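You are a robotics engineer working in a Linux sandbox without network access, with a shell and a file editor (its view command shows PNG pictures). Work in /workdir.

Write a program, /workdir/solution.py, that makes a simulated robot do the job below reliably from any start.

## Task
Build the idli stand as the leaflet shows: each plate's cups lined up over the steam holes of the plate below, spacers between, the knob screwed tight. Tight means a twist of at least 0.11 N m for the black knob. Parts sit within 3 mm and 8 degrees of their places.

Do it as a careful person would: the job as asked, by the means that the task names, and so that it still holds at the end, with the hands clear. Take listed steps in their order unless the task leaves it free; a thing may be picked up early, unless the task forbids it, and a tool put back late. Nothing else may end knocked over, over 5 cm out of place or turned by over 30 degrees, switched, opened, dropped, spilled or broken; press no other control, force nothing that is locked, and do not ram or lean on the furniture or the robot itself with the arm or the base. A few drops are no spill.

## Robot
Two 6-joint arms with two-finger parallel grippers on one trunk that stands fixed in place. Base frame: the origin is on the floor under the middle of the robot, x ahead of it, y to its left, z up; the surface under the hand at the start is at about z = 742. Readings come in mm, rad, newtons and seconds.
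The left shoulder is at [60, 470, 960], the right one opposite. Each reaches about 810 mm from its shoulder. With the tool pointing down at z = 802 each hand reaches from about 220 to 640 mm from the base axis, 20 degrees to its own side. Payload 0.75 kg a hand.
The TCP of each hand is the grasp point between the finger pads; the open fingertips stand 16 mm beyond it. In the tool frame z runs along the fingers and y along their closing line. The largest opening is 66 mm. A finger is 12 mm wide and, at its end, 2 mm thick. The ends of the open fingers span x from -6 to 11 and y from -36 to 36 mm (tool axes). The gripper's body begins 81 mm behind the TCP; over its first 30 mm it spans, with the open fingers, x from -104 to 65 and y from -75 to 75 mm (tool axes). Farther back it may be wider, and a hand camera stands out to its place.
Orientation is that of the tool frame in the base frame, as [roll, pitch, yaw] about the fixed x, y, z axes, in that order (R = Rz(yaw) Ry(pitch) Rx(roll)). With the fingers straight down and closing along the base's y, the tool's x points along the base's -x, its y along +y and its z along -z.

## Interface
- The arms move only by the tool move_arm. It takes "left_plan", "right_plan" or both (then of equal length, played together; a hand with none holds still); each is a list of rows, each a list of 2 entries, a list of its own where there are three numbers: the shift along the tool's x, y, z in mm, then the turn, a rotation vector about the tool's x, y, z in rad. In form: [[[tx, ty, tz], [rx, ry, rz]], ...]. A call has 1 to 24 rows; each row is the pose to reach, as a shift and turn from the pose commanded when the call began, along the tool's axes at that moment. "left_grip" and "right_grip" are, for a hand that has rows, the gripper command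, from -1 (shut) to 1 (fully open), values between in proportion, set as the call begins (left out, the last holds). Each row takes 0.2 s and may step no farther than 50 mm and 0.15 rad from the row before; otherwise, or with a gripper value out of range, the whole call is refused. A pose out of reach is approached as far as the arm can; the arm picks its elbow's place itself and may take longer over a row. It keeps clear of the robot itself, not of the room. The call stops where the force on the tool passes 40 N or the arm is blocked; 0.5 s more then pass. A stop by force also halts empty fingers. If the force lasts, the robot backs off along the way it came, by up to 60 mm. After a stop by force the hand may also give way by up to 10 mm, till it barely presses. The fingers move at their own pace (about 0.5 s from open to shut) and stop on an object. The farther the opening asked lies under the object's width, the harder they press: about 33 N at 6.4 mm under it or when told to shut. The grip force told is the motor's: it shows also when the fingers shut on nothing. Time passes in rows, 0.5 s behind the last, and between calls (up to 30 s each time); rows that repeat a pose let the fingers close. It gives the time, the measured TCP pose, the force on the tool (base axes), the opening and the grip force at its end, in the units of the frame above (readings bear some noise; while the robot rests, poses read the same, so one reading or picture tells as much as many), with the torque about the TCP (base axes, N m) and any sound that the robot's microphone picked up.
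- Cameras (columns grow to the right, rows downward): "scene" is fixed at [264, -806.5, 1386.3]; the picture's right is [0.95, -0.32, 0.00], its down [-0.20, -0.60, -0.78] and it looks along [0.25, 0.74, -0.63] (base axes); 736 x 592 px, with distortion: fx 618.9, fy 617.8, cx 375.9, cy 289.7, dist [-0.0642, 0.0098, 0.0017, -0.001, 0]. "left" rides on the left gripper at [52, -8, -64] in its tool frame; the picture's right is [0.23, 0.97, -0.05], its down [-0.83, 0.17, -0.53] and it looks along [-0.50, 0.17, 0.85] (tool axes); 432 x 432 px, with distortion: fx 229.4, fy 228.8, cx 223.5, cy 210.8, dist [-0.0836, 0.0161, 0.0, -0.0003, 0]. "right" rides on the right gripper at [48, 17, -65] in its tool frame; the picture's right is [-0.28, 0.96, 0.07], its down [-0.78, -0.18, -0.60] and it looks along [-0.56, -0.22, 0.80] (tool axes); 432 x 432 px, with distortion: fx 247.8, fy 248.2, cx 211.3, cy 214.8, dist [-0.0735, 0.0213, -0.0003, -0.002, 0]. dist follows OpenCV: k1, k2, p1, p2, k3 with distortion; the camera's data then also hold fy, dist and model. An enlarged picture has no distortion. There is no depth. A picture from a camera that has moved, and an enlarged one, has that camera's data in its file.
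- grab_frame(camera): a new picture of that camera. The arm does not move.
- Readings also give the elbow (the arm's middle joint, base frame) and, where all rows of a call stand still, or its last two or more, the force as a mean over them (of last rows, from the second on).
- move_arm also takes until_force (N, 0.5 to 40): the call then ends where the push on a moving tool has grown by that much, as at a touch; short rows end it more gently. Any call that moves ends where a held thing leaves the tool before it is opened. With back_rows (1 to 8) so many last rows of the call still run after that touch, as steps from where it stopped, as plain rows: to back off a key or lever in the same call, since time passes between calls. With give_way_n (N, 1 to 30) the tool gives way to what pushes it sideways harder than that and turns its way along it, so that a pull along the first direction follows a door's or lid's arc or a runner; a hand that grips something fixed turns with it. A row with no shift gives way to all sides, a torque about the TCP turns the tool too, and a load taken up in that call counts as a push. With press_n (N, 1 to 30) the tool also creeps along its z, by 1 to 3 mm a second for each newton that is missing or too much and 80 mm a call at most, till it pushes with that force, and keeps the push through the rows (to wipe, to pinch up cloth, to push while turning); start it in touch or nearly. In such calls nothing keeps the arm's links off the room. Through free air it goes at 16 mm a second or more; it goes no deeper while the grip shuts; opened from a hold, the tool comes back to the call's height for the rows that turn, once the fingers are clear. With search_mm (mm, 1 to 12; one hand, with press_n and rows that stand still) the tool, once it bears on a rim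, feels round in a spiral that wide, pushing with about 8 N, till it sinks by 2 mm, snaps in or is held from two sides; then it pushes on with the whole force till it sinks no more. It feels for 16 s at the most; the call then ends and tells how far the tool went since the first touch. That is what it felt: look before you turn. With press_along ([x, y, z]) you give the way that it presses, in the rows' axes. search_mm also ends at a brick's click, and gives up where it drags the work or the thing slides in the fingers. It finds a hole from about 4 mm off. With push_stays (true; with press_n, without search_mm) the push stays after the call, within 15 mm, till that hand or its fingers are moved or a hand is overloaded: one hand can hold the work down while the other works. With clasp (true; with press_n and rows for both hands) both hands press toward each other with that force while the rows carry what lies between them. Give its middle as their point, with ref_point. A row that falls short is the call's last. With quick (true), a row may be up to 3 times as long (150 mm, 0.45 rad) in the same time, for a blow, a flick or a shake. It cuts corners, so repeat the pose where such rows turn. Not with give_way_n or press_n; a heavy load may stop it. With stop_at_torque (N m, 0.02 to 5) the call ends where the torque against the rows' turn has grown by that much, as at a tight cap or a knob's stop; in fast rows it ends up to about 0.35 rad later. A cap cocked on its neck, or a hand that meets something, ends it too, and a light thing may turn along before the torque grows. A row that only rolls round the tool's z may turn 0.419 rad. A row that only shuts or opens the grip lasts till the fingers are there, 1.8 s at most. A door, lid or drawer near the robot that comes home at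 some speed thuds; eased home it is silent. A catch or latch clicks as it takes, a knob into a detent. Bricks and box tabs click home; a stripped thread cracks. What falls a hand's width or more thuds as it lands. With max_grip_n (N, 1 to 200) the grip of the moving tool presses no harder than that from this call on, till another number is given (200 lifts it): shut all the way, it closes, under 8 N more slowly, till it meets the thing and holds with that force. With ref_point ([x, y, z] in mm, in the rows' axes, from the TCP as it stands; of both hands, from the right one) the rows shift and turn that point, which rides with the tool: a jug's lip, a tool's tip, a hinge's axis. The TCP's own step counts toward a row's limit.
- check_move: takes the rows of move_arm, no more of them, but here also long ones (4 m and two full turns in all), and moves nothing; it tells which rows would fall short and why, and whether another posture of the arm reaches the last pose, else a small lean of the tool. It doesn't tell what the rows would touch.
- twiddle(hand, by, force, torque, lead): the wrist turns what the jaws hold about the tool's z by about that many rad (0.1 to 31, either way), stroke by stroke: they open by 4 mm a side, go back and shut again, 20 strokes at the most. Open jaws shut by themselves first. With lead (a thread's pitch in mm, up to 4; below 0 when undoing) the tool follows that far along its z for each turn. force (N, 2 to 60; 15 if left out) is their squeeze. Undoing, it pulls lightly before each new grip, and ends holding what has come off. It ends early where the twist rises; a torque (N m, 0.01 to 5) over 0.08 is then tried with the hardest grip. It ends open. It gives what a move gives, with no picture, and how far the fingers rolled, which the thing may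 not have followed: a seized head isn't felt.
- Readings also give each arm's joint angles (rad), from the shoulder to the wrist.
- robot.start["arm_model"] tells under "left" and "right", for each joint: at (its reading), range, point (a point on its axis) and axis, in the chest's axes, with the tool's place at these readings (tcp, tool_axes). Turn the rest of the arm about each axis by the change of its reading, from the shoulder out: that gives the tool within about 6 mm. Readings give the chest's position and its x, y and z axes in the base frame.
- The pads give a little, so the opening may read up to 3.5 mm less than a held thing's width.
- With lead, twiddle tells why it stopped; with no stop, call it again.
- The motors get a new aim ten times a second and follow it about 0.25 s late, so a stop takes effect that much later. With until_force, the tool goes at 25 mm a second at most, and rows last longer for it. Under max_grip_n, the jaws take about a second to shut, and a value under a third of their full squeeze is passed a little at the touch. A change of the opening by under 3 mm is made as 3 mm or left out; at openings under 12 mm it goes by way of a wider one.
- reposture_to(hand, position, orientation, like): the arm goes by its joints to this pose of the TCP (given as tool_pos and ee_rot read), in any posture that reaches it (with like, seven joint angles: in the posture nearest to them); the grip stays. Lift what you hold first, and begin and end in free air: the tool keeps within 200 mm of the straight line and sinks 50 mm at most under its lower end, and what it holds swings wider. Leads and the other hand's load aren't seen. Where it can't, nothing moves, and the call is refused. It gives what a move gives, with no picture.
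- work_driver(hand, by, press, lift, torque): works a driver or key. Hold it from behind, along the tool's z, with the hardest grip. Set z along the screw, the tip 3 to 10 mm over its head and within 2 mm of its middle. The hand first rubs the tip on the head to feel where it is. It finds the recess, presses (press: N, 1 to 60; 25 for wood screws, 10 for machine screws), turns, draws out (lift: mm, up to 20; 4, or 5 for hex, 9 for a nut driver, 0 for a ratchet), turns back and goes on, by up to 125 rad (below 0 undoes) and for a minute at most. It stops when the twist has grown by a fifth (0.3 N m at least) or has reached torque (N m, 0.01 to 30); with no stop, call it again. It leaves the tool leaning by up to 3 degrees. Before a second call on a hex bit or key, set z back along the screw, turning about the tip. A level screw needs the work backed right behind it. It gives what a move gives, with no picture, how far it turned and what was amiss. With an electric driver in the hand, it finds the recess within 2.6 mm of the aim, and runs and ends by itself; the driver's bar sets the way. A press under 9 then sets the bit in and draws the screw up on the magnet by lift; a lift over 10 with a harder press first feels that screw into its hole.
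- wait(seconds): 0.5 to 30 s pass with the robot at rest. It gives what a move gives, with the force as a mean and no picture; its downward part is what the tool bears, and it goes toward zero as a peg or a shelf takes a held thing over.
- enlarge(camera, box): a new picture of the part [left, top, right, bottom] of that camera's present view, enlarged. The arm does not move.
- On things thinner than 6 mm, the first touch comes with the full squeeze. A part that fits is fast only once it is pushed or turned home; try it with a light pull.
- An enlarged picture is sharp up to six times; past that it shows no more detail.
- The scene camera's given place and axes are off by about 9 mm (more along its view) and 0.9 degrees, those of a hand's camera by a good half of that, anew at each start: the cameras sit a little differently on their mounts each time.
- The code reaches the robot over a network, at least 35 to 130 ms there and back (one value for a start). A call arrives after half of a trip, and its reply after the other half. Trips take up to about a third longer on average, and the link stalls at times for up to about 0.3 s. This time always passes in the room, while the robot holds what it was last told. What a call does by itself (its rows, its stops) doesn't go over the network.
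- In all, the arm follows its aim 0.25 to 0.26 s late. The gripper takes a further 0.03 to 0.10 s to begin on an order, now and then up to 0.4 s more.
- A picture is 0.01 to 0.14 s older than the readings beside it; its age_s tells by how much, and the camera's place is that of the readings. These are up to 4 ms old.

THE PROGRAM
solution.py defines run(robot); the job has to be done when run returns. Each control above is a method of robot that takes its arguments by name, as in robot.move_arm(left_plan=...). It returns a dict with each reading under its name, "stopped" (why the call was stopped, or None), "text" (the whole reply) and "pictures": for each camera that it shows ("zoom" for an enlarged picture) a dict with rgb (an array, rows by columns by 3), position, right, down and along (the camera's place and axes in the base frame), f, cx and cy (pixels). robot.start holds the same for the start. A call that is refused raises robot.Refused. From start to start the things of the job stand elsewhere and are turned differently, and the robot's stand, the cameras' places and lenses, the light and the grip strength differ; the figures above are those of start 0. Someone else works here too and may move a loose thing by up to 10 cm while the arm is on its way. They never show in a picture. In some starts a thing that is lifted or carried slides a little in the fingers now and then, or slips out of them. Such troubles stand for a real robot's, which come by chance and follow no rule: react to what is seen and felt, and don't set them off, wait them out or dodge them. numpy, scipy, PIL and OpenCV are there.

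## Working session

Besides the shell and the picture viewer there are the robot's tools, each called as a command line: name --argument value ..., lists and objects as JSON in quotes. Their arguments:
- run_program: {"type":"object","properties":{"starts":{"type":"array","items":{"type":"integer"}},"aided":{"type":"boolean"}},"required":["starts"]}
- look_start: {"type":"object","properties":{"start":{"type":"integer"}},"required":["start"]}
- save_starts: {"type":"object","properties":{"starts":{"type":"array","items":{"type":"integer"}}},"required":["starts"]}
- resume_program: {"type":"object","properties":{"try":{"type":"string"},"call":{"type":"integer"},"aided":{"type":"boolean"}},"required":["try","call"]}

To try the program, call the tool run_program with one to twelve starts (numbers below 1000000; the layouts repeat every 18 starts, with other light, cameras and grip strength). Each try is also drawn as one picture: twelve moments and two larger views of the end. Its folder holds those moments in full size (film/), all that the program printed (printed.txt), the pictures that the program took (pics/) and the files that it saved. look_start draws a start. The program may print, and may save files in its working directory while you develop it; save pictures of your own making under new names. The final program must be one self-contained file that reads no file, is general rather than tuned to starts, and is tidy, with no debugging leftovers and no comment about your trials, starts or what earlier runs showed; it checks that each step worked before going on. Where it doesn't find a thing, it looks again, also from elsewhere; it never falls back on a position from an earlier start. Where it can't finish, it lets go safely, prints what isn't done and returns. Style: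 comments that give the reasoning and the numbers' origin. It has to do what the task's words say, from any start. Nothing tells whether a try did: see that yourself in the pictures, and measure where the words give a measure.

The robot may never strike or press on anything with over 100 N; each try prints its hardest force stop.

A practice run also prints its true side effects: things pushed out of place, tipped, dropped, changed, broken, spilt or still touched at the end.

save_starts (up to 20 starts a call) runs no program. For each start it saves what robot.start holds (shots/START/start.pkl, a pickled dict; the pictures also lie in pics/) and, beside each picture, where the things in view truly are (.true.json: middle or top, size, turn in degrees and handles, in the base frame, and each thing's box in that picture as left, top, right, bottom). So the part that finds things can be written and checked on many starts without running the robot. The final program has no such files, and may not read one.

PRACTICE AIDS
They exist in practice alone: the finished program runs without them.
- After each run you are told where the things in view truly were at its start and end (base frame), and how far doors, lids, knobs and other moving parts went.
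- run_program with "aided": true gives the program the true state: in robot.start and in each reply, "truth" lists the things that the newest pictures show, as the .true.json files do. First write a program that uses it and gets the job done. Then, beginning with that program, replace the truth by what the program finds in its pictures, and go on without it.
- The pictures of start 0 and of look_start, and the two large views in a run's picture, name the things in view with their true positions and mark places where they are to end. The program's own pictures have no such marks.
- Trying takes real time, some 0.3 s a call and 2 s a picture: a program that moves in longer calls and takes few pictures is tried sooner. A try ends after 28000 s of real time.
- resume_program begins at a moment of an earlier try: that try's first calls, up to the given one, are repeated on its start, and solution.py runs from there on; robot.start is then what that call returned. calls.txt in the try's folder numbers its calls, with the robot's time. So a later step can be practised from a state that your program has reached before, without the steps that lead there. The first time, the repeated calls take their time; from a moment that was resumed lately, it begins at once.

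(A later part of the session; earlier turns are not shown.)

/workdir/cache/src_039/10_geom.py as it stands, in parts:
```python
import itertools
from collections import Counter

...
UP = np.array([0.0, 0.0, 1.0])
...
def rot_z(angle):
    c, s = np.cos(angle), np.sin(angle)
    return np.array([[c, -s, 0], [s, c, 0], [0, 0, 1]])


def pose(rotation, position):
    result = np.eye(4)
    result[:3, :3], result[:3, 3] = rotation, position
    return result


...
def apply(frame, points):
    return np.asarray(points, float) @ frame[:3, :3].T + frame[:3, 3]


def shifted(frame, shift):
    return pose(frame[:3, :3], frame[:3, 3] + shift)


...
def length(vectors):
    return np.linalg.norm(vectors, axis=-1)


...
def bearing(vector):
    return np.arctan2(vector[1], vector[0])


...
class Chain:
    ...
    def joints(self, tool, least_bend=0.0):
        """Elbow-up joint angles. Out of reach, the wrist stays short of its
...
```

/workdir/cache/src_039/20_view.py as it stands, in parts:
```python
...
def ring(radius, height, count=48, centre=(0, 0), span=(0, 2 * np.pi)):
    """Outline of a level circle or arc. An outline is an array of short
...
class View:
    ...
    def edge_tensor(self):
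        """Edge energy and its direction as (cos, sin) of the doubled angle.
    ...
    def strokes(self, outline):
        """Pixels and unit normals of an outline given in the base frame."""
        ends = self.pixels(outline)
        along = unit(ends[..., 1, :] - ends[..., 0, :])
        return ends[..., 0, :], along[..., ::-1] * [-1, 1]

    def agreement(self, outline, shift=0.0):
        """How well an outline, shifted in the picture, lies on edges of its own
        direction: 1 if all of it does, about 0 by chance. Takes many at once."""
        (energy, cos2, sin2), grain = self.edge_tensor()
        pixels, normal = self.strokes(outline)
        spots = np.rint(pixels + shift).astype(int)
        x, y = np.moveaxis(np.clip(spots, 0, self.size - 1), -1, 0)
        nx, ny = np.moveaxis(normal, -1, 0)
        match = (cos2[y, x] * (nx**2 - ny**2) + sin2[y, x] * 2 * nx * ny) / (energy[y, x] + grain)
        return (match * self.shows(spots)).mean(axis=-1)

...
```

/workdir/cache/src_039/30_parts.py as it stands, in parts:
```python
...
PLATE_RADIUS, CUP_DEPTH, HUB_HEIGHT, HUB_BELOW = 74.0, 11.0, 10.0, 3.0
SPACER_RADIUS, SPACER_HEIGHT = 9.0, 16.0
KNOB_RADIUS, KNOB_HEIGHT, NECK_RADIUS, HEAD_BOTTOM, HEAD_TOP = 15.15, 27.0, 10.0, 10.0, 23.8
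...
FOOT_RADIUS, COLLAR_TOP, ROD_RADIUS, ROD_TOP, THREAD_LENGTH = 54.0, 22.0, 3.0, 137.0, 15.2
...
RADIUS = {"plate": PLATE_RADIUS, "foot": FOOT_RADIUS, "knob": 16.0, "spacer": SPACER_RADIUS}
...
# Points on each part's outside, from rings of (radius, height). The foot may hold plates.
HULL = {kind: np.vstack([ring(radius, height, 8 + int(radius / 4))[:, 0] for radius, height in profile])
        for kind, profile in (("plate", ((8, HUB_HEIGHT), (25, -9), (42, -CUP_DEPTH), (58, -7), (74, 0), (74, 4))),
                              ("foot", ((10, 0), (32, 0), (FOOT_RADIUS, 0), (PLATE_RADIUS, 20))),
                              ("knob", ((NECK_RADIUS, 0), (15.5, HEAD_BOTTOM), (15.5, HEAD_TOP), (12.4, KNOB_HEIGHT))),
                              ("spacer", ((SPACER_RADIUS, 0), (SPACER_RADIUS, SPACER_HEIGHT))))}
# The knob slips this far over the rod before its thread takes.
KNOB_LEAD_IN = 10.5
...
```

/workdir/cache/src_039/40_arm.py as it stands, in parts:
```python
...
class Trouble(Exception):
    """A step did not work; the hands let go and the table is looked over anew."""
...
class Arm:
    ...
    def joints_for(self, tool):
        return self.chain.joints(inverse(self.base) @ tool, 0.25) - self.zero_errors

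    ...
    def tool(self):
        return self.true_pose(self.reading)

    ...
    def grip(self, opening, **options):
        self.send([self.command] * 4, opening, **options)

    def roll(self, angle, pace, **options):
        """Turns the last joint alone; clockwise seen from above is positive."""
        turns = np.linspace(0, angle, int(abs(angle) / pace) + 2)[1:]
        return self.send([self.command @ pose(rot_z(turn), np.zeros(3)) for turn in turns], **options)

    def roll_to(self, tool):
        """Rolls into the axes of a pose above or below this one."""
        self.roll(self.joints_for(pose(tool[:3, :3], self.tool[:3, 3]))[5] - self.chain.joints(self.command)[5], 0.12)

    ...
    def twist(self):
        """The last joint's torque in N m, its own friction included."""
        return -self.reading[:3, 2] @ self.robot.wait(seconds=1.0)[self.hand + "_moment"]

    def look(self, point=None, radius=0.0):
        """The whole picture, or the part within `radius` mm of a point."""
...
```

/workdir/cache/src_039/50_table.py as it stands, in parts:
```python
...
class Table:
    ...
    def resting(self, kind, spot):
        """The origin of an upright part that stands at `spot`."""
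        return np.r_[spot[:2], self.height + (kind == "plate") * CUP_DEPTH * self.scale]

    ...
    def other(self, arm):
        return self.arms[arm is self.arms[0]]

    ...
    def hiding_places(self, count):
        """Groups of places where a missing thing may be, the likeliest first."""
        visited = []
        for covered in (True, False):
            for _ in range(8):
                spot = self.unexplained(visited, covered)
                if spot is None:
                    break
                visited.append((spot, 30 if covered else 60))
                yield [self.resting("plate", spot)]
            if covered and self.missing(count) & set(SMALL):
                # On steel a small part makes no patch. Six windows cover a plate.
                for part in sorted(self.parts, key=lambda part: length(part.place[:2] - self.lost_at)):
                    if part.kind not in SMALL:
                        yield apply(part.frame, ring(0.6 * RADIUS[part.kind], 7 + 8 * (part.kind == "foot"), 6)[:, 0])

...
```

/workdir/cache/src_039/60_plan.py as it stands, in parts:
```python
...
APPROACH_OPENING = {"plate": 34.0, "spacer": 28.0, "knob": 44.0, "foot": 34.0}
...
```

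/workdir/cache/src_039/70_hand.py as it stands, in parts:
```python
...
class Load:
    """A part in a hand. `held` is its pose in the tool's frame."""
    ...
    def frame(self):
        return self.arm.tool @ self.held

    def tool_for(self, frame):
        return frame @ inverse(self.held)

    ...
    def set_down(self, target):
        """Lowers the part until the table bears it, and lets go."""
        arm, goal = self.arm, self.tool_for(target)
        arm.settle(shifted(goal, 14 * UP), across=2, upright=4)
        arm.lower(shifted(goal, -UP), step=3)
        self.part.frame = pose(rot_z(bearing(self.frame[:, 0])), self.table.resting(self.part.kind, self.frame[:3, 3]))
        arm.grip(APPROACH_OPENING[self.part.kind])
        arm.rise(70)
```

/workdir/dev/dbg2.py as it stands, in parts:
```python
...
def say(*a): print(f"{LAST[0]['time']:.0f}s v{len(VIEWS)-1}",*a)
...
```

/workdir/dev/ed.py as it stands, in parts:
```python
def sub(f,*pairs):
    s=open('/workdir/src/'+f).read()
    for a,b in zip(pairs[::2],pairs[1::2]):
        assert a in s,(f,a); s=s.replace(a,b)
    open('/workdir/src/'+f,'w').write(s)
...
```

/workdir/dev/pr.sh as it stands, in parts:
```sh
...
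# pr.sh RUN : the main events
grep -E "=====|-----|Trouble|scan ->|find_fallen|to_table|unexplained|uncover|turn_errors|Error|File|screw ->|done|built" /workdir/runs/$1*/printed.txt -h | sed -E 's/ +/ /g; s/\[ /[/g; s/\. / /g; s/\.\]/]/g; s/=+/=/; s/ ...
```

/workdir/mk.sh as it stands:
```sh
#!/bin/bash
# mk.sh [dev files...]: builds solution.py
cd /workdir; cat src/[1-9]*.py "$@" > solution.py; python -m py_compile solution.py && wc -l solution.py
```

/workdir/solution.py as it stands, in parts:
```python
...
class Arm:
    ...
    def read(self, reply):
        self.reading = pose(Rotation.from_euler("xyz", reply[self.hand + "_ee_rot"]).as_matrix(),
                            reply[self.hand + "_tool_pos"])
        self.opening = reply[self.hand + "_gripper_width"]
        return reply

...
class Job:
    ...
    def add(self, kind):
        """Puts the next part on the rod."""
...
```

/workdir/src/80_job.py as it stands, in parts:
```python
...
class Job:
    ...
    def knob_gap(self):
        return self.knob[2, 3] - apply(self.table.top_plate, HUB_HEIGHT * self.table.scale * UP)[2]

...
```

View /workdir/runs/039_start18/film.png

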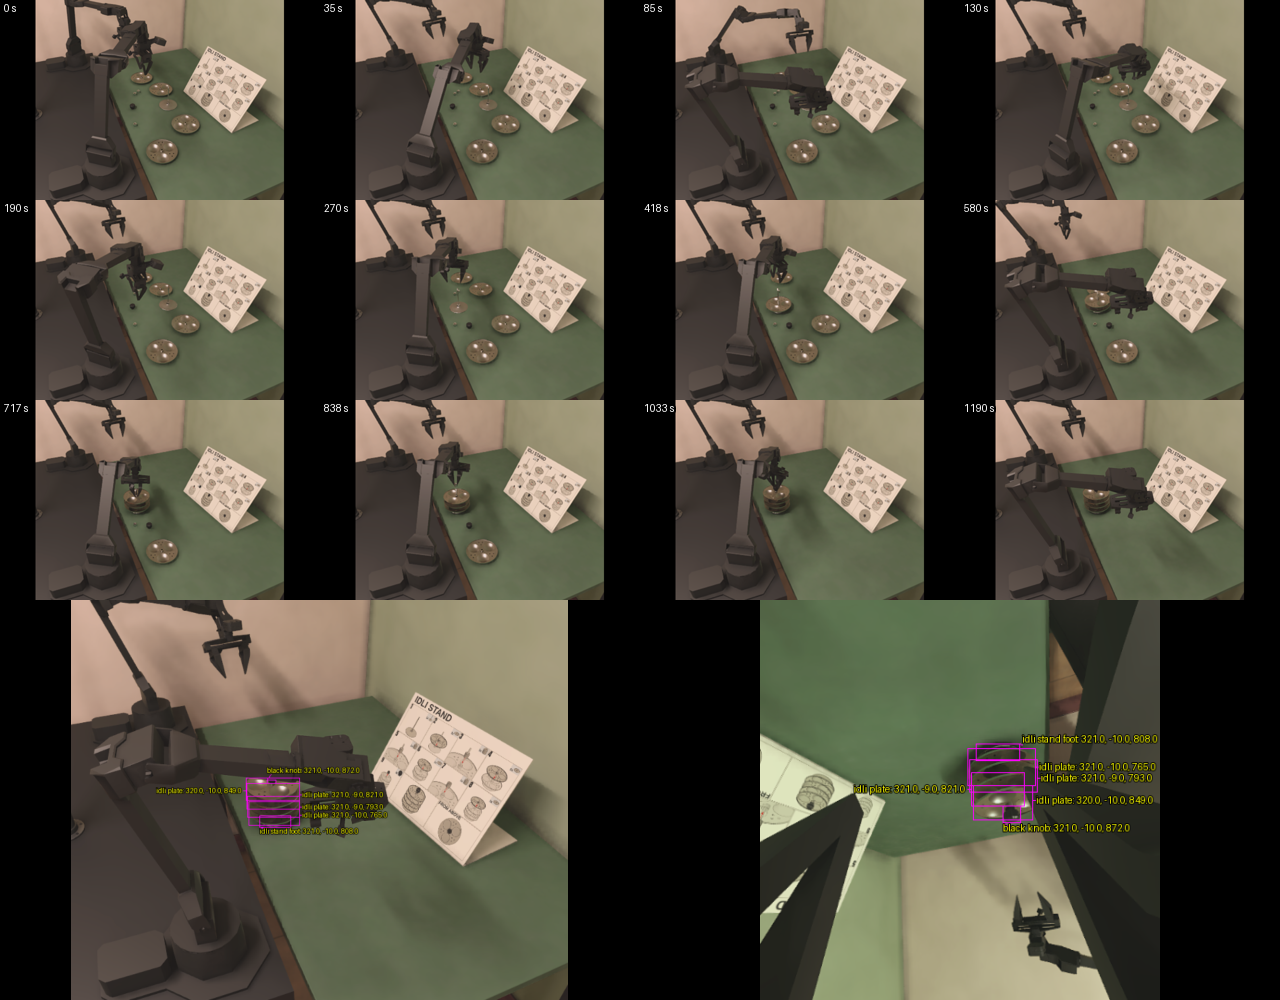

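```bash
cd /workdir; cat > dev/lint.py <<'E'
import ast,re,collections,builtins
s=open('/workdir/solution.py').read(); t=ast.parse(s)
loads=collections.Counter(n.id for n in ast.walk(t) if isinstance(n,ast.Name) and isinstance(n.ctx,ast.Load))
attrs=collections.Counter(n.attr for n in ast.walk(t) if isinstance(n,ast.Attribute) and isinstance(n.ctx,ast.Load))
G=set(dir(builtins))
for n in t.body:
    for m in ([n] if isinstance(n,(ast.FunctionDef,ast.ClassDef)) else ast.walk(n)):
        nm=m.name if isinstance(m,(ast.FunctionDef,ast.ClassDef)) else (m.asname or m.name) if isinstance(m,ast.alias) else m.id if isinstance(m,ast.Name) and isinstance(m.ctx,ast.Store) else None
        if nm:
            G.add(nm)
            if not loads[nm]: print('unused global',nm)
for n in ast.walk(t):
    if isinstance(n,ast.Attribute) and isinstance(n.ctx,ast.Store) and not attrs[n.attr]: print('unused attr',n.attr)
F=[n for n in t.body if isinstance(n,ast.FunctionDef)]+[m for n in t.body if isinstance(n,ast.ClassDef) for m in n.body if isinstance(m,ast.FunctionDef)]
for n in F:
    if not loads[n.name] and not attrs[n.name] and n.name[:2]!='__': print('unused def',n.name)
    L={m.id for m in ast.walk(n) if isinstance(m,ast.Name) and isinstance(m.ctx,ast.Load)}
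    S={m.id for m in ast.walk(n) if isinstance(m,ast.Name) and isinstance(m.ctx,ast.Store)}|{a.arg for a in ast.walk(n) if isinstance(a,ast.arg)}|{m.name for m in ast.walk(n) if isinstance(m,ast.FunctionDef) and m is not n}
    if S-L-{'_'}: print('unused local',n.name,S-L-{'_'})
    if L-S-G: print('undefined',n.name,L-S-G)
    if S&G-{'_'}: print('shadows',n.name,S&G-{'_'})
    if n.end_lineno-n.lineno>36: print('long',n.name,n.end_lineno-n.lineno)
for i,l in enumerate(s.split('\n'),1):
    if len(l)>116 or l!=l.rstrip(): print('line',i,len(l))
for m in re.finditer(r'\n{4,}',s): print('blank',s[:m.start()].count('\n')+1)
E
./mk.sh; python dev/lint.py; grep -h "left the tool" runs/0[23]*/steps.txt | sed -E 's/ax.*stopped in/ /; s/\(.*//' | awk '!a[$0]++' | head -30
```

```text
1999 solution.py
unused global run
shadows rot_y {'angle'}
shadows rot_z {'angle'}
shadows wrap {'angle'}
shadows ring {'height', 'radius', 'angle'}
shadows flanks {'radius'}
shadows side_up {'height'}
shadows lobes {'angle'}
shadows chamfer {'angle'}
shadows outline_of {'kind'}
shadows best_fit {'kind'}
shadows find_upright {'kind'}
shadows find_fallen {'kind'}
shadows track {'kind'}
unused def run
unused local nearest_edges {'energy'}
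shadows rise {'height'}
shadows settle {'angle'}
shadows roll {'angle'}
shadows look {'radius'}
shadows viewpoint {'height'}
shadows __init__ {'kind'}
shadows resting {'kind'}
shadows hover {'height'}
shadows blobs {'radius'}
shadows varied_viewpoint {'height'}
shadows calibrate {'radius'}
shadows examine {'radius', 'kind'}
shadows note {'kind'}
shadows note_parts {'radius', 'kind'}
shadows unexplained {'radius'}
shadows search {'kind'}
shadows obstacles {'radius'}
shadows grips {'height'}
shadows check {'kind'}
shadows lined_up {'angle'}
shadows pick {'kind'}
shadows watch_stand {'kind'}
shadows choose {'kind'}
shadows add {'kind'}
long add 46
shadows take_off {'kind'}
unused local wind_back {'self'}
unused local tighten {'self'}
undefined attempt {'trouble'}
line 342 119
line 752 118
line 1159 118
line 1535 119
blank 289
blank 892
358.1 r rise<pick 5 tip [ 336.5 -402.8  768.3]   row 5 
377.4 l go<carry 27 tip [356.4  75.3 882.3]   row 12 
430.3 l go<carry 28 tip [250.1 191.8 804.4]   row 4 
690.1 l go<carry 43 tip [331.5  -4.  930. ]   row 15 
545.9 l go<carry 34 tip [378.7 -35.2 920. ]   row 6 
62.8 r go<carry 20 tip [ 336.8 -188.1  775.9]   row 4 
570.7 l go<carry 40 tip [367.5 107.3 840.4]   row 19 
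1208.4 r go<carry 26 tip [ 461.6 -227.9  766.3]   row 2 
773.3 l go<carry 36 tip [426.  188.1 793.6]   row 10 
566.2 l go<carry 34 tip [377.4 125.8 847.5]   row 18 
206.1 l go<carry 28 tip [419.3 -27.9 756. ]   row 1 
513.8 l go<carry 27 tip [329.9 217.5 763.4]   row 1 
```

```bash
cd /workdir/dev; cat > e_.py <<'E'
from ed import *
import re,glob
sub('10_geom.py','import itertools\n','''"""Builds the idli stand: four plates and three spacers go on the foot's rod, each
plate with its cups over the steam holes below, and the knob is screwed tight.

The bores leave the rod 0.8 mm of play, while the arms' readings are off by degrees
and their forces by 10 N. So the program goes by its hand cameras throughout:

1. It calibrates both arms on the plates' hole patterns and maps the table.
2. It puts the foot where a hand can stand upright over the rod, as screwing needs.
3. For each part it finds the rod's tip, sees how the part sits between the fingers,
   threads it on, and then looks what the rod holds and how the plates are turned.
4. It runs the knob down and tightens it by the measured twist.

When a check fails, the hands let go safely and the table is looked over anew. What
has fallen is stood up again, and the work goes on from what is seen on the rod.
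"""

import itertools
''')
sub('20_view.py','''        (energy, cos2, sin2), grain = self.edge_tensor()
        pixels, normal = self.strokes(outline)
        steps''','''        (_, cos2, sin2), grain = self.edge_tensor()
        pixels, normal = self.strokes(outline)
        steps''')
sub('30_parts.py','''HULL = {kind: np.vstack([ring(radius, height, 8 + int(radius / 4))[:, 0] for radius, height in profile])
        for kind, profile in (("plate", ((8, HUB_HEIGHT), (25, -9), (42, -CUP_DEPTH), (58, -7), (74, 0), (74, 4))),
                              ("foot", ((10, 0), (32, 0), (FOOT_RADIUS, 0), (PLATE_RADIUS, 20))),
                              ("knob", ((NECK_RADIUS, 0), (15.5, HEAD_BOTTOM), (15.5, HEAD_TOP), (12.4, KNOB_HEIGHT))),
                              ("spacer", ((SPACER_RADIUS, 0), (SPACER_RADIUS, SPACER_HEIGHT))))}
''','''PROFILE = {"plate": ((8, HUB_HEIGHT), (25, -9), (42, -CUP_DEPTH), (58, -7), (PLATE_RADIUS, 0), (PLATE_RADIUS, 4)),
           "foot": ((10, 0), (32, 0), (FOOT_RADIUS, 0), (PLATE_RADIUS, 20)),
           "knob": ((NECK_RADIUS, 0), (15.5, HEAD_BOTTOM), (15.5, HEAD_TOP), (12.4, KNOB_HEIGHT)),
           "spacer": ((SPACER_RADIUS, 0), (SPACER_RADIUS, SPACER_HEIGHT))}
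HULL = {kind: np.vstack([ring(radius, height, 8 + int(radius / 4))[:, 0] for radius, height in profile])
        for kind, profile in PROFILE.items()}
''')
sub('40_arm.py','''        self.roll(self.joints_for(pose(tool[:3, :3], self.tool[:3, 3]))[5] - self.chain.joints(self.command)[5], 0.12)''',
'''        joints = self.joints_for(pose(tool[:3, :3], self.tool[:3, 3]))
        self.roll(joints[5] - self.chain.joints(self.command)[5], 0.12)''')
sub('50_table.py','''                        yield apply(part.frame, ring(0.6 * RADIUS[part.kind], 7 + 8 * (part.kind == "foot"), 6)[:, 0])''',
'''                        height = 15 if part.kind == "foot" else 7
                        yield apply(part.frame, ring(0.6 * RADIUS[part.kind], height, 6)[:, 0])''')
sub('70_hand.py','''        self.part.frame = pose(rot_z(bearing(self.frame[:, 0])), self.table.resting(self.part.kind, self.frame[:3, 3]))
        arm.grip(APPROACH_OPENING[self.part.kind])''','''        part.frame = pose(rot_z(bearing(self.frame[:, 0])), self.table.resting(part.kind, self.frame[:3, 3]))
        arm.grip(APPROACH_OPENING[part.kind])''','''        arm, goal = self.arm, self.tool_for(target)''','''        arm, part, goal = self.arm, self.part, self.tool_for(target)''')
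for f in sorted(glob.glob('/workdir/src/*.py')):
    s=re.sub(r'\n{4,}','\n\n\n',open(f).read()).strip('\n')+'\n'
    open(f,'w').write(s if '10_' in f else '\n\n'+s)
E
python e_.py; cd ..; ./mk.sh; python dev/lint.py | grep -v shadows
cat > dev/drop.py <<'E'

_carry=Load.carry; DROP=dict(rng=None,seen=set())
def _dcarry(L,target):
    import sys
    a=L.arm; J=JOB[0]
    if DROP['rng'] is None: DROP['rng']=np.random.default_rng([SEED,int(1000*a.lens['f'])])
    R=DROP['rng']; key=(J.count,L.part.kind)
    if key in DROP['seen'] or R.random()>{'knob':.9,'foot':.3}.get(L.part.kind,.5):
        DROP['seen'].add(key); return _carry(L,target)
    DROP['seen'].add(key); u=R.uniform(.15,1)
    def send(c,*x,**k):
        del a.send
        n=max(1,min(int(u*len(c)),len(c)-2)); a.send(c[:n]); say('===== DROP',L.part.kind,J.count,'at',L.frame[:3,3].round(),'from rod %.0f'%length((L.frame[:3,3]-J.table.stand.place)[:2]))
        a.send(c[n:n+2],a.opening+8); a.grip(0)
        J.table.other(a).look(np.r_[a.tool[:2,3],J.table.height+40],170,tag='side')
        raise Trouble('dropped')
    a.send=send
    _carry(L,target)
Load.carry=_dcarry
def _noscrew(J): J.twist=.2; J.knob=shifted(J.knob,-J.knob_gap()*UP)
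Job.screw=_noscrew
ATTEMPTS,REPEATS=20,2
SEED=1
E
```

```text
2018 solution.py
unused global run
unused def run
long add 46
unused local wind_back {'self'}
unused local tighten {'self'}
undefined attempt {'trouble'}
```

run_program --starts '[30,31,32,33,34,35,36,37]'

```text
start 30: the program ran to its end; ended at 1282 s after 1107 calls; force stops 0; side effects: none; picture: runs/040_start30/film.png
truly, at the start (base frame, mm): idli stand foot middle [504.0, 69.0, 813.0], turned -51.0 degrees; idli plate middle [541.0, 289.0, 758.0], turned -84.0 degrees; steel spacer middle [298.0, 124.0, 755.0], turned -99.0 degrees; idli plate middle [525.0, -128.0, 758.0], turned -31.0 degrees; steel spacer middle [376.0, 261.0, 755.0], turned -83.0 degrees; idli plate middle [320.0, 387.0, 758.0], turned -29.0 degrees; steel spacer middle [331.0, 77.0, 755.0], turned 157.0 degrees; idli plate middle [379.0, -277.0, 758.0], turned -84.0 degrees; black knob middle [315.0, 10.0, 761.0], turned -21.0 degrees
truly, at the end (base frame, mm): idli stand foot middle [295.0, -40.0, 813.0], turned -82.0 degrees; idli plate middle [295.0, -40.0, 826.0], turned -135.0 degrees; steel spacer middle [295.0, -40.0, 816.0], turned -131.0 degrees; idli plate middle [295.0, -40.0, 771.0], turned -14.0 degrees; steel spacer middle [295.0, -40.0, 843.0], turned 180.0 degrees; idli plate middle [295.0, -41.0, 853.0], turned -76.0 degrees; steel spacer middle [295.0, -40.0, 789.0], turned 121.0 degrees; idli plate middle [295.0, -41.0, 798.0], turned -75.0 degrees; black knob middle [295.0, -40.0, 876.0], turned 123.0 degrees
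Trouble: the right arm did not finish a move (stopped in row 9 (right hand): the held thing left the tool; the commanded pose is now the measured one).
Trouble: the left arm did not finish a move (stopped in row 7 (left hand): the held thing left the tool; the commanded pose is now the measured one).
The stand is built and its knob is tight.

start 31: the program ran to its end; ended at 997 s after 905 calls; force stops 0; side effects: none; picture: runs/040_start31/film.png
truly, at the start (base frame, mm): idli stand foot middle [511.0, -93.0, 805.0], turned -97.0 degrees; idli plate middle [566.0, 124.0, 749.0], turned -77.0 degrees; steel spacer middle [477.0, -7.0, 747.0], turned -76.0 degrees; idli plate middle [509.0, -305.0, 749.0], turned -59.0 degrees; steel spacer middle [443.0, 17.0, 747.0], turned -176.0 degrees; idli plate middle [369.0, 189.0, 749.0], turned -7.0 degrees; steel spacer middle [370.0, -261.0, 747.0], turned -58.0 degrees; idli plate middle [378.0, -397.0, 749.0], turned -79.0 degrees; black knob middle [323.0, -115.0, 752.0], turned 161.0 degrees
truly, at the end (base frame, mm): idli stand foot middle [326.0, -7.0, 805.0], turned -81.0 degrees; idli plate middle [326.0, -7.0, 791.0], turned -93.0 degrees; idli plate middle [327.0, -6.0, 819.0], turned -33.0 degrees; steel spacer middle [325.0, -6.0, 781.0], turned 163.0 degrees; idli plate middle [326.0, -7.0, 763.0], turned -33.0 degrees; idli plate middle [326.0, -7.0, 847.0], turned -93.0 degrees; black knob middle [326.0, -7.0, 870.0], turned -51.0 degrees
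Trouble: a knob is not seen where it was.
The stand is built and its knob is tight.

start 32: the program ran to its end; ended at 1382 s after 1175 calls; force stops 0; side effects: none; picture: runs/040_start32/film.png
truly, at the start (base frame, mm): idli stand foot middle [493.0, -11.0, 809.0], turned -82.0 degrees; idli plate middle [526.0, 169.0, 753.0], turned -85.0 degrees; steel spacer middle [294.0, 100.0, 751.0], turned 100.0 degrees; idli plate middle [528.0, -181.0, 753.0], turned -42.0 degrees; steel spacer middle [302.0, 43.0, 751.0], turned -70.0 degrees; idli plate middle [321.0, 296.0, 753.0], turned -15.0 degrees; steel spacer middle [320.0, -144.0, 751.0], turned -87.0 degrees; idli plate middle [394.0, -310.0, 753.0], turned -64.0 degrees; black knob middle [306.0, -23.0, 756.0], turned -76.0 degrees
truly, at the end (base frame, mm): idli stand foot middle [363.0, -52.0, 809.0], turned -93.0 degrees; idli plate middle [362.0, -52.0, 795.0], turned -92.0 degrees; steel spacer middle [362.0, -52.0, 812.0], turned 99.0 degrees; idli plate middle [362.0, -51.0, 851.0], turned 27.0 degrees; steel spacer middle [363.0, -52.0, 784.0], turned -114.0 degrees; idli plate middle [362.0, -52.0, 823.0], turned -153.0 degrees; steel spacer middle [362.0, -52.0, 840.0], turned -56.0 degrees; idli plate middle [363.0, -52.0, 766.0], turned -32.0 degrees; black knob middle [363.0, -52.0, 874.0], turned 127.0 degrees
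Trouble: the stand has moved.
Trouble: the right arm did not finish a move (stopped in row 12 (right hand): the held thing left the tool; the commanded pose is now the measured one).
Trouble: the right arm did not finish a move (stopped in row 9 (right hand): the held thing left the tool; the commanded pose is now the measured one).
Trouble: the right arm did not finish a move (stopped in row 6 (right hand): the held thing left the tool; the commanded pose is now the measured one).
The stand is built and its knob is tight.

start 33: the program ran to its end; ended at 952 s after 812 calls; force stops 0; side effects: none; picture: runs/040_start33/film.png
truly, at the start (base frame, mm): idli stand foot middle [599.0, -34.0, 811.0], turned -76.0 degrees; idli plate middle [522.0, 186.0, 756.0], turned -70.0 degrees; steel spacer middle [449.0, 86.0, 754.0], turned 59.0 degrees; idli plate middle [566.0, -253.0, 756.0], turned -68.0 degrees; steel spacer middle [359.0, -28.0, 754.0], turned -121.0 degrees; idli plate middle [352.0, 206.0, 756.0], turned 26.0 degrees; steel spacer middle [423.0, -109.0, 754.0], turned -104.0 degrees; idli plate middle [397.0, -348.0, 756.0], turned -70.0 degrees; black knob middle [359.0, -127.0, 759.0], turned 159.0 degrees
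truly, at the end (base frame, mm): idli stand foot middle [308.0, 23.0, 811.0], turned -18.0 degrees; idli plate middle [308.0, 23.0, 797.0], turned -68.0 degrees; steel spacer middle [308.0, 23.0, 787.0], turned 41.0 degrees; idli plate middle [308.0, 23.0, 824.0], turned -8.0 degrees; steel spacer middle [308.0, 23.0, 841.0], turned -103.0 degrees; idli plate middle [309.0, 23.0, 769.0], turned -7.0 degrees; steel spacer middle [308.0, 22.0, 814.0], turned -93.0 degrees; idli plate middle [308.0, 23.0, 851.0], turned -69.0 degrees; black knob middle [308.0, 23.0, 873.0], turned 124.0 degrees
The stand is built and its knob is tight.

start 34: the program ran to its end; ended at 1006 s after 809 calls; force stops 0; side effects: none; picture: runs/040_start34/film.png
truly, at the start (base frame, mm): idli stand foot middle [443.0, -13.0, 812.0], turned -106.0 degrees; idli plate middle [510.0, 154.0, 754.0], turned -107.0 degrees; steel spacer middle [374.0, 172.0, 751.0], turned -118.0 degrees; idli plate middle [519.0, -233.0, 754.0], turned -51.0 degrees; steel spacer middle [370.0, 112.0, 751.0], turned -27.0 degrees; idli plate middle [412.0, 289.0, 754.0], turned 31.0 degrees; steel spacer middle [289.0, -95.0, 751.0], turned -99.0 degrees; idli plate middle [376.0, -310.0, 754.0], turned -50.0 degrees; black knob middle [310.0, -164.0, 757.0], turned -93.0 degrees; leaflet middle [809.0, -67.0, 877.0], turned -79.0 degrees
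truly, at the end (base frame, mm): idli stand foot middle [297.0, 19.0, 812.0], turned -98.0 degrees; idli plate middle [297.0, 19.0, 768.0], turned -141.0 degrees; steel spacer middle [297.0, 19.0, 844.0], turned -133.0 degrees; idli plate middle [298.0, 19.0, 826.0], turned -22.0 degrees; steel spacer middle [297.0, 19.0, 815.0], turned -46.0 degrees; idli plate middle [297.0, 19.0, 797.0], turned 38.0 degrees; steel spacer middle [298.0, 18.0, 786.0], turned -90.0 degrees; idli plate middle [297.0, 19.0, 854.0], turned 38.0 degrees; black knob middle [297.0, 19.0, 878.0], turned -69.0 degrees
The stand is built and its knob is tight.

start 35: the program ran to its end; ended at 967 s after 806 calls; force stops 0; side effects: none; picture: runs/040_start35/film.png
truly, at the start (base frame, mm): idli stand foot middle [469.0, 30.0, 803.0], turned -85.0 degrees; idli plate middle [535.0, 231.0, 748.0], turned -78.0 degrees; steel spacer middle [303.0, 156.0, 746.0], turned 174.0 degrees; idli plate middle [555.0, -145.0, 748.0], turned 0.0 degrees; steel spacer middle [347.0, 68.0, 746.0], turned -93.0 degrees; idli plate middle [364.0, 361.0, 748.0], turned -26.0 degrees; steel spacer middle [345.0, -21.0, 746.0], turned -145.0 degrees; idli plate middle [437.0, -292.0, 748.0], turned -78.0 degrees; black knob middle [365.0, -139.0, 751.0], turned -118.0 degrees
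truly, at the end (base frame, mm): idli stand foot middle [395.0, 87.0, 803.0], turned -89.0 degrees; idli plate middle [394.0, 87.0, 762.0], turned -112.0 degrees; steel spacer middle [395.0, 86.0, 806.0], turned 176.0 degrees; idli plate middle [394.0, 86.0, 789.0], turned 68.0 degrees; steel spacer middle [395.0, 87.0, 833.0], turned -94.0 degrees; idli plate middle [395.0, 87.0, 816.0], turned -112.0 degrees; steel spacer middle [394.0, 87.0, 779.0], turned -138.0 degrees; idli plate middle [395.0, 87.0, 843.0], turned 67.0 degrees; black knob middle [395.0, 87.0, 866.0], turned 17.0 degrees
The stand is built and its knob is tight.

start 36: the program ran to its end; ended at 992 s after 791 calls; force stops 0; side effects: none; picture: runs/040_start36/film.png
truly, at the start (base frame, mm): idli stand foot middle [493.0, -49.0, 808.0], turned -9.0 degrees; idli plate middle [507.0, 101.0, 752.0], turned -77.0 degrees; steel spacer middle [344.0, 114.0, 750.0], turned 44.0 degrees; idli plate middle [509.0, -240.0, 752.0], turned -27.0 degrees; steel spacer middle [372.0, 131.0, 750.0], turned 6.0 degrees; idli plate middle [439.0, 274.0, 752.0], turned -4.0 degrees; steel spacer middle [266.0, -149.0, 750.0], turned -101.0 degrees; idli plate middle [328.0, -366.0, 752.0], turned -75.0 degrees; black knob middle [295.0, -5.0, 755.0], turned -92.0 degrees; leaflet middle [761.0, -154.0, 876.0], turned -82.0 degrees
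truly, at the end (base frame, mm): idli stand foot middle [327.0, -7.0, 808.0], turned 7.0 degrees; idli plate middle [326.0, -7.0, 765.0], turned -104.0 degrees; steel spacer middle [327.0, -7.0, 783.0], turned -19.0 degrees; idli plate middle [326.0, -7.0, 793.0], turned -44.0 degrees; steel spacer middle [326.0, -7.0, 811.0], turned -8.0 degrees; idli plate middle [327.0, -7.0, 821.0], turned 15.0 degrees; idli plate middle [326.0, -7.0, 849.0], turned -46.0 degrees; black knob middle [327.0, -7.0, 872.0], turned -31.0 degrees
The stand is built and its knob is tight.

start 37: the program ran to its end; ended at 1104 s after 965 calls; force stops 0; side effects: none; picture: runs/040_start37/film.png
truly, at the start (base frame, mm): idli stand foot middle [556.0, -162.0, 817.0], turned -109.0 degrees; idli plate middle [554.0, 50.0, 759.0], turned -79.0 degrees; steel spacer middle [335.0, 21.0, 756.0], turned -54.0 degrees; idli plate middle [504.0, -367.0, 759.0], turned -19.0 degrees; steel spacer middle [285.0, -114.0, 756.0], turned -52.0 degrees; idli plate middle [415.0, 170.0, 759.0], turned 7.0 degrees; steel spacer middle [372.0, -341.0, 756.0], turned -81.0 degrees; idli plate middle [307.0, -450.0, 759.0], turned -76.0 degrees; black knob middle [319.0, -288.0, 762.0], turned 18.0 degrees; leaflet middle [743.0, -171.0, 874.0], turned -99.0 degrees
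truly, at the end (base frame, mm): idli stand foot middle [404.0, -69.0, 817.0], turned -95.0 degrees; idli plate middle [404.0, -69.0, 773.0], turned -90.0 degrees; steel spacer middle [403.0, -69.0, 791.0], turned -55.0 degrees; idli plate middle [403.0, -69.0, 831.0], turned 29.0 degrees; steel spacer middle [403.0, -69.0, 820.0], turned -64.0 degrees; idli plate middle [403.0, -68.0, 802.0], turned -30.0 degrees; idli plate middle [404.0, -69.0, 859.0], turned -30.0 degrees; black knob middle [404.0, -69.0, 883.0], turned 105.0 degrees
Trouble: the right arm did not finish a move (stopped in row 6 (right hand): the held thing left the tool; the commanded pose is now the measured one).
Trouble: the right arm did not finish a move (stopped in row 5 (right hand): the held thing left the tool; the commanded pose is now the measured one).
The stand is built and its knob is tight.
```

```bash
cd /workdir; cp -r src cache/src_040; cp solution.py cache/solution_040.py; ./mk.sh dev/dbg.py dev/dbg2.py dev/drop.py; df -h . | tail -1
```

```text
2171 solution.py
/dev/vda        252G   11G   71G  14% /
```

run_program --starts '[18,19,20,21,22,23,24,25]' --aided true

```text
start 18: the program ran to its end; ended at 1191 s after 1044 calls; force stops 0; side effects: none; picture: runs/041_start18/film.png
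truly, at the start (base frame, mm): idli stand foot middle [493.0, -49.0, 808.0], turned -9.0 degrees; idli plate middle [507.0, 101.0, 752.0], turned -77.0 degrees; steel spacer middle [344.0, 114.0, 750.0], turned 44.0 degrees; idli plate middle [509.0, -240.0, 752.0], turned -27.0 degrees; steel spacer middle [372.0, 131.0, 750.0], turned 6.0 degrees; idli plate middle [439.0, 274.0, 752.0], turned -4.0 degrees; steel spacer middle [266.0, -149.0, 750.0], turned -101.0 degrees; idli plate middle [328.0, -366.0, 752.0], turned -75.0 degrees; black knob middle [295.0, -5.0, 755.0], turned -92.0 degrees
truly, at the end (base frame, mm): idli stand foot middle [327.0, -6.0, 808.0], turned 7.0 degrees; idli plate middle [327.0, -6.0, 849.0], turned -58.0 degrees; steel spacer middle [327.0, -7.0, 783.0], turned -19.0 degrees; idli plate middle [327.0, -7.0, 766.0], turned 1.0 degrees; steel spacer middle [327.0, -7.0, 839.0], turned 81.0 degrees; idli plate middle [326.0, -7.0, 794.0], turned -59.0 degrees; steel spacer middle [326.0, -7.0, 811.0], turned -90.0 degrees; idli plate middle [326.0, -7.0, 822.0], turned 2.0 degrees; black knob middle [327.0, -6.0, 878.0], turned -97.0 degrees

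start 19: the program ran to its end; ended at 1345 s after 1349 calls; force stops 0; side effects: none; picture: runs/041_start19/film.png
truly, at the start (base frame, mm): idli stand foot middle [556.0, -162.0, 817.0], turned -109.0 degrees; idli plate middle [554.0, 50.0, 759.0], turned -79.0 degrees; steel spacer middle [335.0, 21.0, 756.0], turned -54.0 degrees; idli plate middle [504.0, -367.0, 759.0], turned -19.0 degrees; steel spacer middle [285.0, -114.0, 756.0], turned -52.0 degrees; idli plate middle [415.0, 170.0, 759.0], turned 7.0 degrees; steel spacer middle [372.0, -342.0, 756.0], turned -81.0 degrees; idli plate middle [307.0, -450.0, 759.0], turned -76.0 degrees; black knob middle [319.0, -288.0, 762.0], turned 18.0 degrees
truly, at the end (base frame, mm): idli stand foot middle [397.0, -79.0, 817.0], turned -96.0 degrees; idli plate middle [397.0, -80.0, 773.0], turned -79.0 degrees; steel spacer middle [397.0, -78.0, 820.0], turned -17.0 degrees; idli plate middle [397.0, -80.0, 831.0], turned 166.0 degrees; steel spacer middle [396.0, -79.0, 791.0], turned -64.0 degrees; idli plate middle [397.0, -78.0, 802.0], turned -15.0 degrees; idli plate middle [398.0, -79.0, 860.0], turned -14.0 degrees; black knob middle [397.0, -79.0, 889.0], turned 23.0 degrees

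start 20: the program ran to its end; ended at 3307 s after 2555 calls; force stops 0; side effects: none; picture: runs/041_start20/film.png
truly, at the start (base frame, mm): idli stand foot middle [434.0, 27.0, 805.0], turned -97.0 degrees; idli plate middle [502.0, 210.0, 748.0], turned -94.0 degrees; steel spacer middle [346.0, 157.0, 746.0], turned 97.0 degrees; idli plate middle [465.0, -170.0, 748.0], turned -27.0 degrees; steel spacer middle [278.0, 67.0, 746.0], turned -84.0 degrees; idli plate middle [363.0, 339.0, 748.0], turned -14.0 degrees; steel spacer middle [332.0, -162.0, 746.0], turned -104.0 degrees; idli plate middle [366.0, -333.0, 748.0], turned -74.0 degrees; black knob middle [320.0, -83.0, 751.0], turned 75.0 degrees; leaflet middle [755.0, 88.0, 863.0], turned -89.0 degrees
truly, at the end (base frame, mm): idli stand foot middle [440.0, 124.0, 805.0], turned -86.0 degrees; idli plate middle [440.0, 124.0, 762.0], turned -115.0 degrees; steel spacer middle [440.0, 124.0, 780.0], turned 82.0 degrees; idli plate middle [440.0, 123.0, 790.0], turned -55.0 degrees; idli plate middle [440.0, 125.0, 819.0], turned 7.0 degrees; idli plate middle [440.0, 124.0, 847.0], turned 68.0 degrees; black knob middle [223.0, 189.0, 752.0], turned 40.0 degrees

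start 21: the program ran to its end; ended at 186 s after 177 calls; force stops 0; side effects: none; picture: runs/041_start21/film.png
truly, at the start (base frame, mm): idli stand foot middle [453.0, -14.0, 812.0], turned -97.0 degrees; idli plate middle [537.0, 146.0, 755.0], turned -86.0 degrees; steel spacer middle [311.0, -22.0, 753.0], turned -125.0 degrees; idli plate middle [545.0, -231.0, 755.0], turned -62.0 degrees; steel spacer middle [408.0, 62.0, 753.0], turned -108.0 degrees; idli plate middle [384.0, 205.0, 755.0], turned 17.0 degrees; steel spacer middle [305.0, -125.0, 753.0], turned -77.0 degrees; idli plate middle [349.0, -376.0, 755.0], turned -82.0 degrees; black knob middle [387.0, -173.0, 758.0], turned -56.0 degrees
truly, at the end (base frame, mm): idli stand foot middle [451.0, -17.0, 812.0], turned -102.0 degrees; idli plate middle [537.0, 146.0, 755.0], turned -86.0 degrees; steel spacer middle [271.0, -97.0, 753.0], turned -118.0 degrees; idli plate middle [545.0, -231.0, 755.0], turned -62.0 degrees; steel spacer middle [408.0, 62.0, 753.0], turned -108.0 degrees; idli plate middle [384.0, 205.0, 755.0], turned 17.0 degrees; steel spacer middle [305.0, -125.0, 753.0], turned -77.0 degrees; idli plate middle [349.0, -376.0, 755.0], turned -82.0 degrees; black knob middle [387.0, -173.0, 758.0], turned -56.0 degrees

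start 22: the program ran to its end; ended at 1955 s after 1742 calls; force stops 0; side effects: none; picture: runs/041_start22/film.png
truly, at the start (base frame, mm): idli stand foot middle [441.0, -75.0, 806.0], turned -90.0 degrees; idli plate middle [486.0, 115.0, 750.0], turned -106.0 degrees; steel spacer middle [349.0, 80.0, 747.0], turned -152.0 degrees; idli plate middle [451.0, -254.0, 750.0], turned -40.0 degrees; steel spacer middle [227.0, -8.0, 747.0], turned -55.0 degrees; idli plate middle [319.0, 258.0, 750.0], turned 12.0 degrees; steel spacer middle [327.0, -189.0, 747.0], turned 34.0 degrees; idli plate middle [351.0, -399.0, 750.0], turned -79.0 degrees; black knob middle [287.0, -113.0, 753.0], turned -78.0 degrees; leaflet middle [736.0, 87.0, 868.0], turned -76.0 degrees
truly, at the end (base frame, mm): idli stand foot middle [440.0, -74.0, 806.0], turned -91.0 degrees; idli plate middle [440.0, -73.0, 791.0], turned -148.0 degrees; steel spacer middle [440.0, -73.0, 809.0], turned -62.0 degrees; idli plate middle [440.0, -74.0, 763.0], turned 31.0 degrees; idli plate middle [440.0, -74.0, 847.0], turned 90.0 degrees; steel spacer middle [440.0, -74.0, 781.0], turned -22.0 degrees; idli plate middle [440.0, -74.0, 819.0], turned -89.0 degrees; black knob middle [440.0, -74.0, 877.0], turned 23.0 degrees

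start 23: the program ran to its end; ended at 736 s after 578 calls; force stops 0; side effects: none; picture: runs/041_start23/film.png
truly, at the start (base frame, mm): idli stand foot middle [474.0, 27.0, 802.0], turned -94.0 degrees; idli plate middle [548.0, 200.0, 747.0], turned -74.0 degrees; steel spacer middle [259.0, 151.0, 744.0], turned -46.0 degrees; idli plate middle [539.0, -175.0, 747.0], turned -33.0 degrees; steel spacer middle [392.0, 84.0, 744.0], turned -50.0 degrees; idli plate middle [363.0, 382.0, 747.0], turned -5.0 degrees; steel spacer middle [310.0, -133.0, 744.0], turned -50.0 degrees; idli plate middle [330.0, -271.0, 747.0], turned -83.0 degrees; black knob middle [331.0, 60.0, 750.0], turned 127.0 degrees
truly, at the end (base frame, mm): idli stand foot middle [412.0, -75.0, 802.0], turned -107.0 degrees; idli plate middle [555.0, 205.0, 747.0], turned -73.0 degrees; steel spacer middle [259.0, 151.0, 744.0], turned -46.0 degrees; idli plate middle [413.0, -75.0, 760.0], turned 28.0 degrees; steel spacer middle [392.0, 84.0, 744.0], turned -50.0 degrees; idli plate middle [363.0, 382.0, 747.0], turned -5.0 degrees; steel spacer middle [356.0, -105.0, 744.0], turned 17.0 degrees; idli plate middle [330.0, -271.0, 747.0], turned -83.0 degrees; black knob middle [331.0, 60.0, 750.0], turned 127.0 degrees

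start 24: the program ran to its end; ended at 213 s after 213 calls; force stops 0; side effects: none; picture: runs/041_start24/film.png
truly, at the start (base frame, mm): idli stand foot middle [364.0, -107.0, 801.0], turned -88.0 degrees; idli plate middle [504.0, 86.0, 747.0], turned -100.0 degrees; steel spacer middle [279.0, 26.0, 745.0], turned -68.0 degrees; idli plate middle [456.0, -269.0, 747.0], turned -46.0 degrees; steel spacer middle [389.0, 52.0, 745.0], turned -138.0 degrees; idli plate middle [307.0, 197.0, 747.0], turned 23.0 degrees; steel spacer middle [243.0, -158.0, 745.0], turned 83.0 degrees; idli plate middle [331.0, -397.0, 747.0], turned -78.0 degrees; black knob middle [241.0, -86.0, 750.0], turned -45.0 degrees; leaflet middle [739.0, -57.0, 866.0], turned -74.0 degrees
truly, at the end (base frame, mm): idli stand foot middle [390.0, -65.0, 801.0], turned -92.0 degrees; idli plate middle [455.0, 387.0, 747.0], turned 171.0 degrees; steel spacer middle [279.0, 26.0, 745.0], turned -68.0 degrees; idli plate middle [456.0, -269.0, 747.0], turned -46.0 degrees; steel spacer middle [389.0, 52.0, 745.0], turned -138.0 degrees; idli plate middle [307.0, 197.0, 747.0], turned 23.0 degrees; steel spacer middle [243.0, -158.0, 745.0], turned 83.0 degrees; idli plate middle [331.0, -397.0, 747.0], turned -78.0 degrees; black knob middle [262.0, -178.0, 750.0], turned -30.0 degrees

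start 25: the program ran to its end; ended at 2144 s after 1657 calls; force stops 0; side effects: none; picture: runs/041_start25/film.png
truly, at the start (base frame, mm): idli stand foot middle [519.0, -69.0, 805.0], turned -81.0 degrees; idli plate middle [548.0, 111.0, 749.0], turned -120.0 degrees; steel spacer middle [335.0, -5.0, 747.0], turned -98.0 degrees; idli plate middle [517.0, -274.0, 749.0], turned -41.0 degrees; steel spacer middle [398.0, -66.0, 747.0], turned -51.0 degrees; idli plate middle [389.0, 193.0, 749.0], turned -9.0 degrees; steel spacer middle [331.0, -126.0, 747.0], turned -139.0 degrees; idli plate middle [414.0, -442.0, 749.0], turned -95.0 degrees; black knob middle [362.0, -206.0, 752.0], turned -132.0 degrees
truly, at the end (base frame, mm): idli stand foot middle [454.0, -43.0, 812.0], turned -74.0 degrees; idli plate middle [548.0, 111.0, 749.0], turned -120.0 degrees; steel spacer middle [411.0, -127.0, 747.0], turned -118.0 degrees; idli plate middle [517.0, -274.0, 749.0], turned -41.0 degrees; steel spacer middle [396.0, -66.0, 747.0], turned -51.0 degrees; idli plate middle [389.0, 193.0, 749.0], turned -9.0 degrees; steel spacer middle [331.0, -126.0, 747.0], turned -139.0 degrees; idli plate middle [414.0, -442.0, 749.0], turned -95.0 degrees; black knob middle [362.0, -206.0, 752.0], turned -132.0 degrees
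```

```bash
cd /workdir; for s in 18 19 20 21 22 23 24 25; do echo "== $s"; grep -E "DROP|Trouble|Not done|Error" runs/041_start$s/printed.txt | grep -v "Trouble: dropped" | sed -E 's/===== //; s/ +/ /g; s/did not finish a move .stopped in row//; s/; the comm.*//' | cut -c1-110; done
```

```text
== 18
173s v49 DROP plate 0 at [354. 10. 904.] from rod 32
441s v124 DROP plate 2 at [369. 112. 895.] from rod 127
685s v214 DROP spacer 3 at [340. 36. 909.] from rod 46
== 19
147s v70 DROP plate 0 at [462. -22. 906.] from rod 73
396s v212 DROP spacer 1 at [388. -61. 905.] from rod 23
847s v400 DROP plate 4 at [ 415. -121. 929.] from rod 44
== 20
310s v87 DROP spacer 3 at [319. 72. 854.] from rod 80
646s v180 DROP plate 6 at [397. 44. 912.] from rod 16
892s v279 DROP knob 7 at [330. -67. 812.] from rod 144
Trouble: a part does not stay upright.
Trouble: the left arm  5 (left hand): the held thing left the tool
3295s v1055 DROP foot 7 at [431. 135. 741.] from rod 81
Not done: still to go on the rod: knob; the knob is not tight.
== 21
69s v39 DROP spacer 0 at [294. -61. 769.] from rod 160
160s v80 DROP foot 0 at [306. -4. 762.] from rod 144
Not done: still to go on the rod: plate, spacer, plate, spacer, plate, spacer, plate, knob; the knob is not ti
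== 22
79s v50 DROP plate 0 at [ 432. -104. 914.] from rod 24
256s v117 DROP spacer 1 at [ 374. -136. 830.] from rod 84
446s v180 DROP plate 2 at [461. 55. 839.] from rod 135
680s v279 DROP spacer 3 at [350. 49. 764.] from rod 151
1076s v425 DROP plate 6 at [364. 115. 817.] from rod 205
1227s v491 DROP knob 7 at [402. -86. 906.] from rod 32
Trouble: the left arm did not finish a move (out of reach).
== 23
119s v44 DROP plate 0 at [ 475. -127. 899.] from rod 85
311s v100 DROP spacer 1 at [ 351. -107. 875.] from rod 69
Trouble: the hand does not get to a spacer.
Trouble: the hand does not get to a spacer.
Not done: still to go on the rod: spacer, plate, spacer, plate, spacer, plate, knob; the knob is not tight.
== 24
121s v46 DROP plate 0 at [403. -48. 905.] from rod 24
201s v91 DROP knob 0 at [ 263. -179. 786.] from rod 168
Not done: still to go on the rod: plate, spacer, plate, spacer, plate, spacer, plate, knob; the knob is not ti
== 25
Trouble: the hand does not get to a spacer.
184s v125 DROP foot 0 at [446. -50. 765.] from rod 76
Trouble: the foot is not in the hand.
Trouble: the stand cannot be made out where it was.
Trouble: the hand does not get to a foot.
Trouble: the foot is not in the hand.
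Not done: still to go on the rod: plate, spacer, plate, spacer, plate, spacer, plate, knob; the knob is not ti
```

```bash
cd /workdir; awk '$1+0>=890 && $1+0<1700' runs/041_start20/printed.txt | grep -E "scan ->|to_table|track|pick|find_fallen.* 0\.[4-9][0-9] \[|note knob" | sed -E 's/ +/ /g; s/ slack [-0-9.]+//g' | cut -c1-170 | head -40
```

```text
969s v324 find_fallen -> knob 0.71 [ 325. -124. 764.] lean 3.12
969s v324 note knob [ 325.2 -123.6 763.8] lean 3.12
969s v324 scan -> foot[399. 60. 737.] knob[ 325. -124. 764.]! 
1007s v324 to_table -> holds 103 best 0.00 spots 5 left tilt 0.50 turn -2.85 -> [250. 160. 757.] lean 1.77 tilt 0.85 turn -1.31
1007s v324 pick left knob[ 325. -124. 764.]! tilt 0.50 turn -2.85
1020s v325 track -> knob w 43.9 [0.62] [ 0.45 0.15 -0.01] [ 0.01 -0. 0.32]
1030s v326 track -> knob w 26.4 [0.30 0.21 0.21 0.14 0.18] None
1039s v327 track -> knob w 26.4 [0.24 0.12 0.14 0.16 0.15] None
1480s v490 find_fallen -> knob 0.60 [250. 164. 750.] lean 1.57
1480s v490 note knob [250.1 164.4 749.9] lean 1.57
1480s v490 scan -> foot[399. 60. 737.] knob[250. 164. 750.]! 
1514s v490 to_table -> holds 38 best 0.15 spots 5 left tilt 0.50 turn -1.25 -> [250. 160. 753.] lean 1.57 tilt 0.50 turn -1.04
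1514s v490 pick left knob[250. 164. 750.]! tilt 0.50 turn -1.25
1526s v491 track -> knob w 43.9 [0.44] None
1537s v492 track -> knob w 26.5 [0.58 0.59 0.59 0.59 0.48] [-0.67 1.34 0.13] [-0.68 0.25 -0.68]
1539s v493 track -> knob w 26.4 [0.65 0.65 0.65 0.65 0.65] [ 1.8 -1.67 -0.05] [-0.94 -1.11 0.3 ]
1617s v539 find_fallen -> knob 0.61 [251. 159. 751.] lean 1.57
1617s v539 note knob [250.7 159.3 750.7] lean 1.57
1617s v539 scan -> foot[400. 60. 737.] knob[251. 159. 751.]! 
1652s v539 to_table -> holds 39 best 0.10 spots 5 left tilt 0.50 turn -1.03 -> [250. 160. 753.] lean 1.57 tilt 0.50 turn -1.04
1652s v539 pick left knob[251. 159. 751.]! tilt 0.50 turn -1.03
1664s v540 track -> knob w 43.9 [0.59] [-0.18 -0.18 0.37] [ 0.01 -0.01 -0. ]
1674s v541 track -> knob w 26.4 [0.66 0.40 0.40 0.66 0.67] [-0.9 -0.06 -0.77] [-0.15 -0.06 -0.53]
1676s v542 track -> knob w 26.4 [0.67 0.67 0.67 0.67 0.67] [-0. -0.02 0.02] [ 0.03 0.07 -0.26]
```

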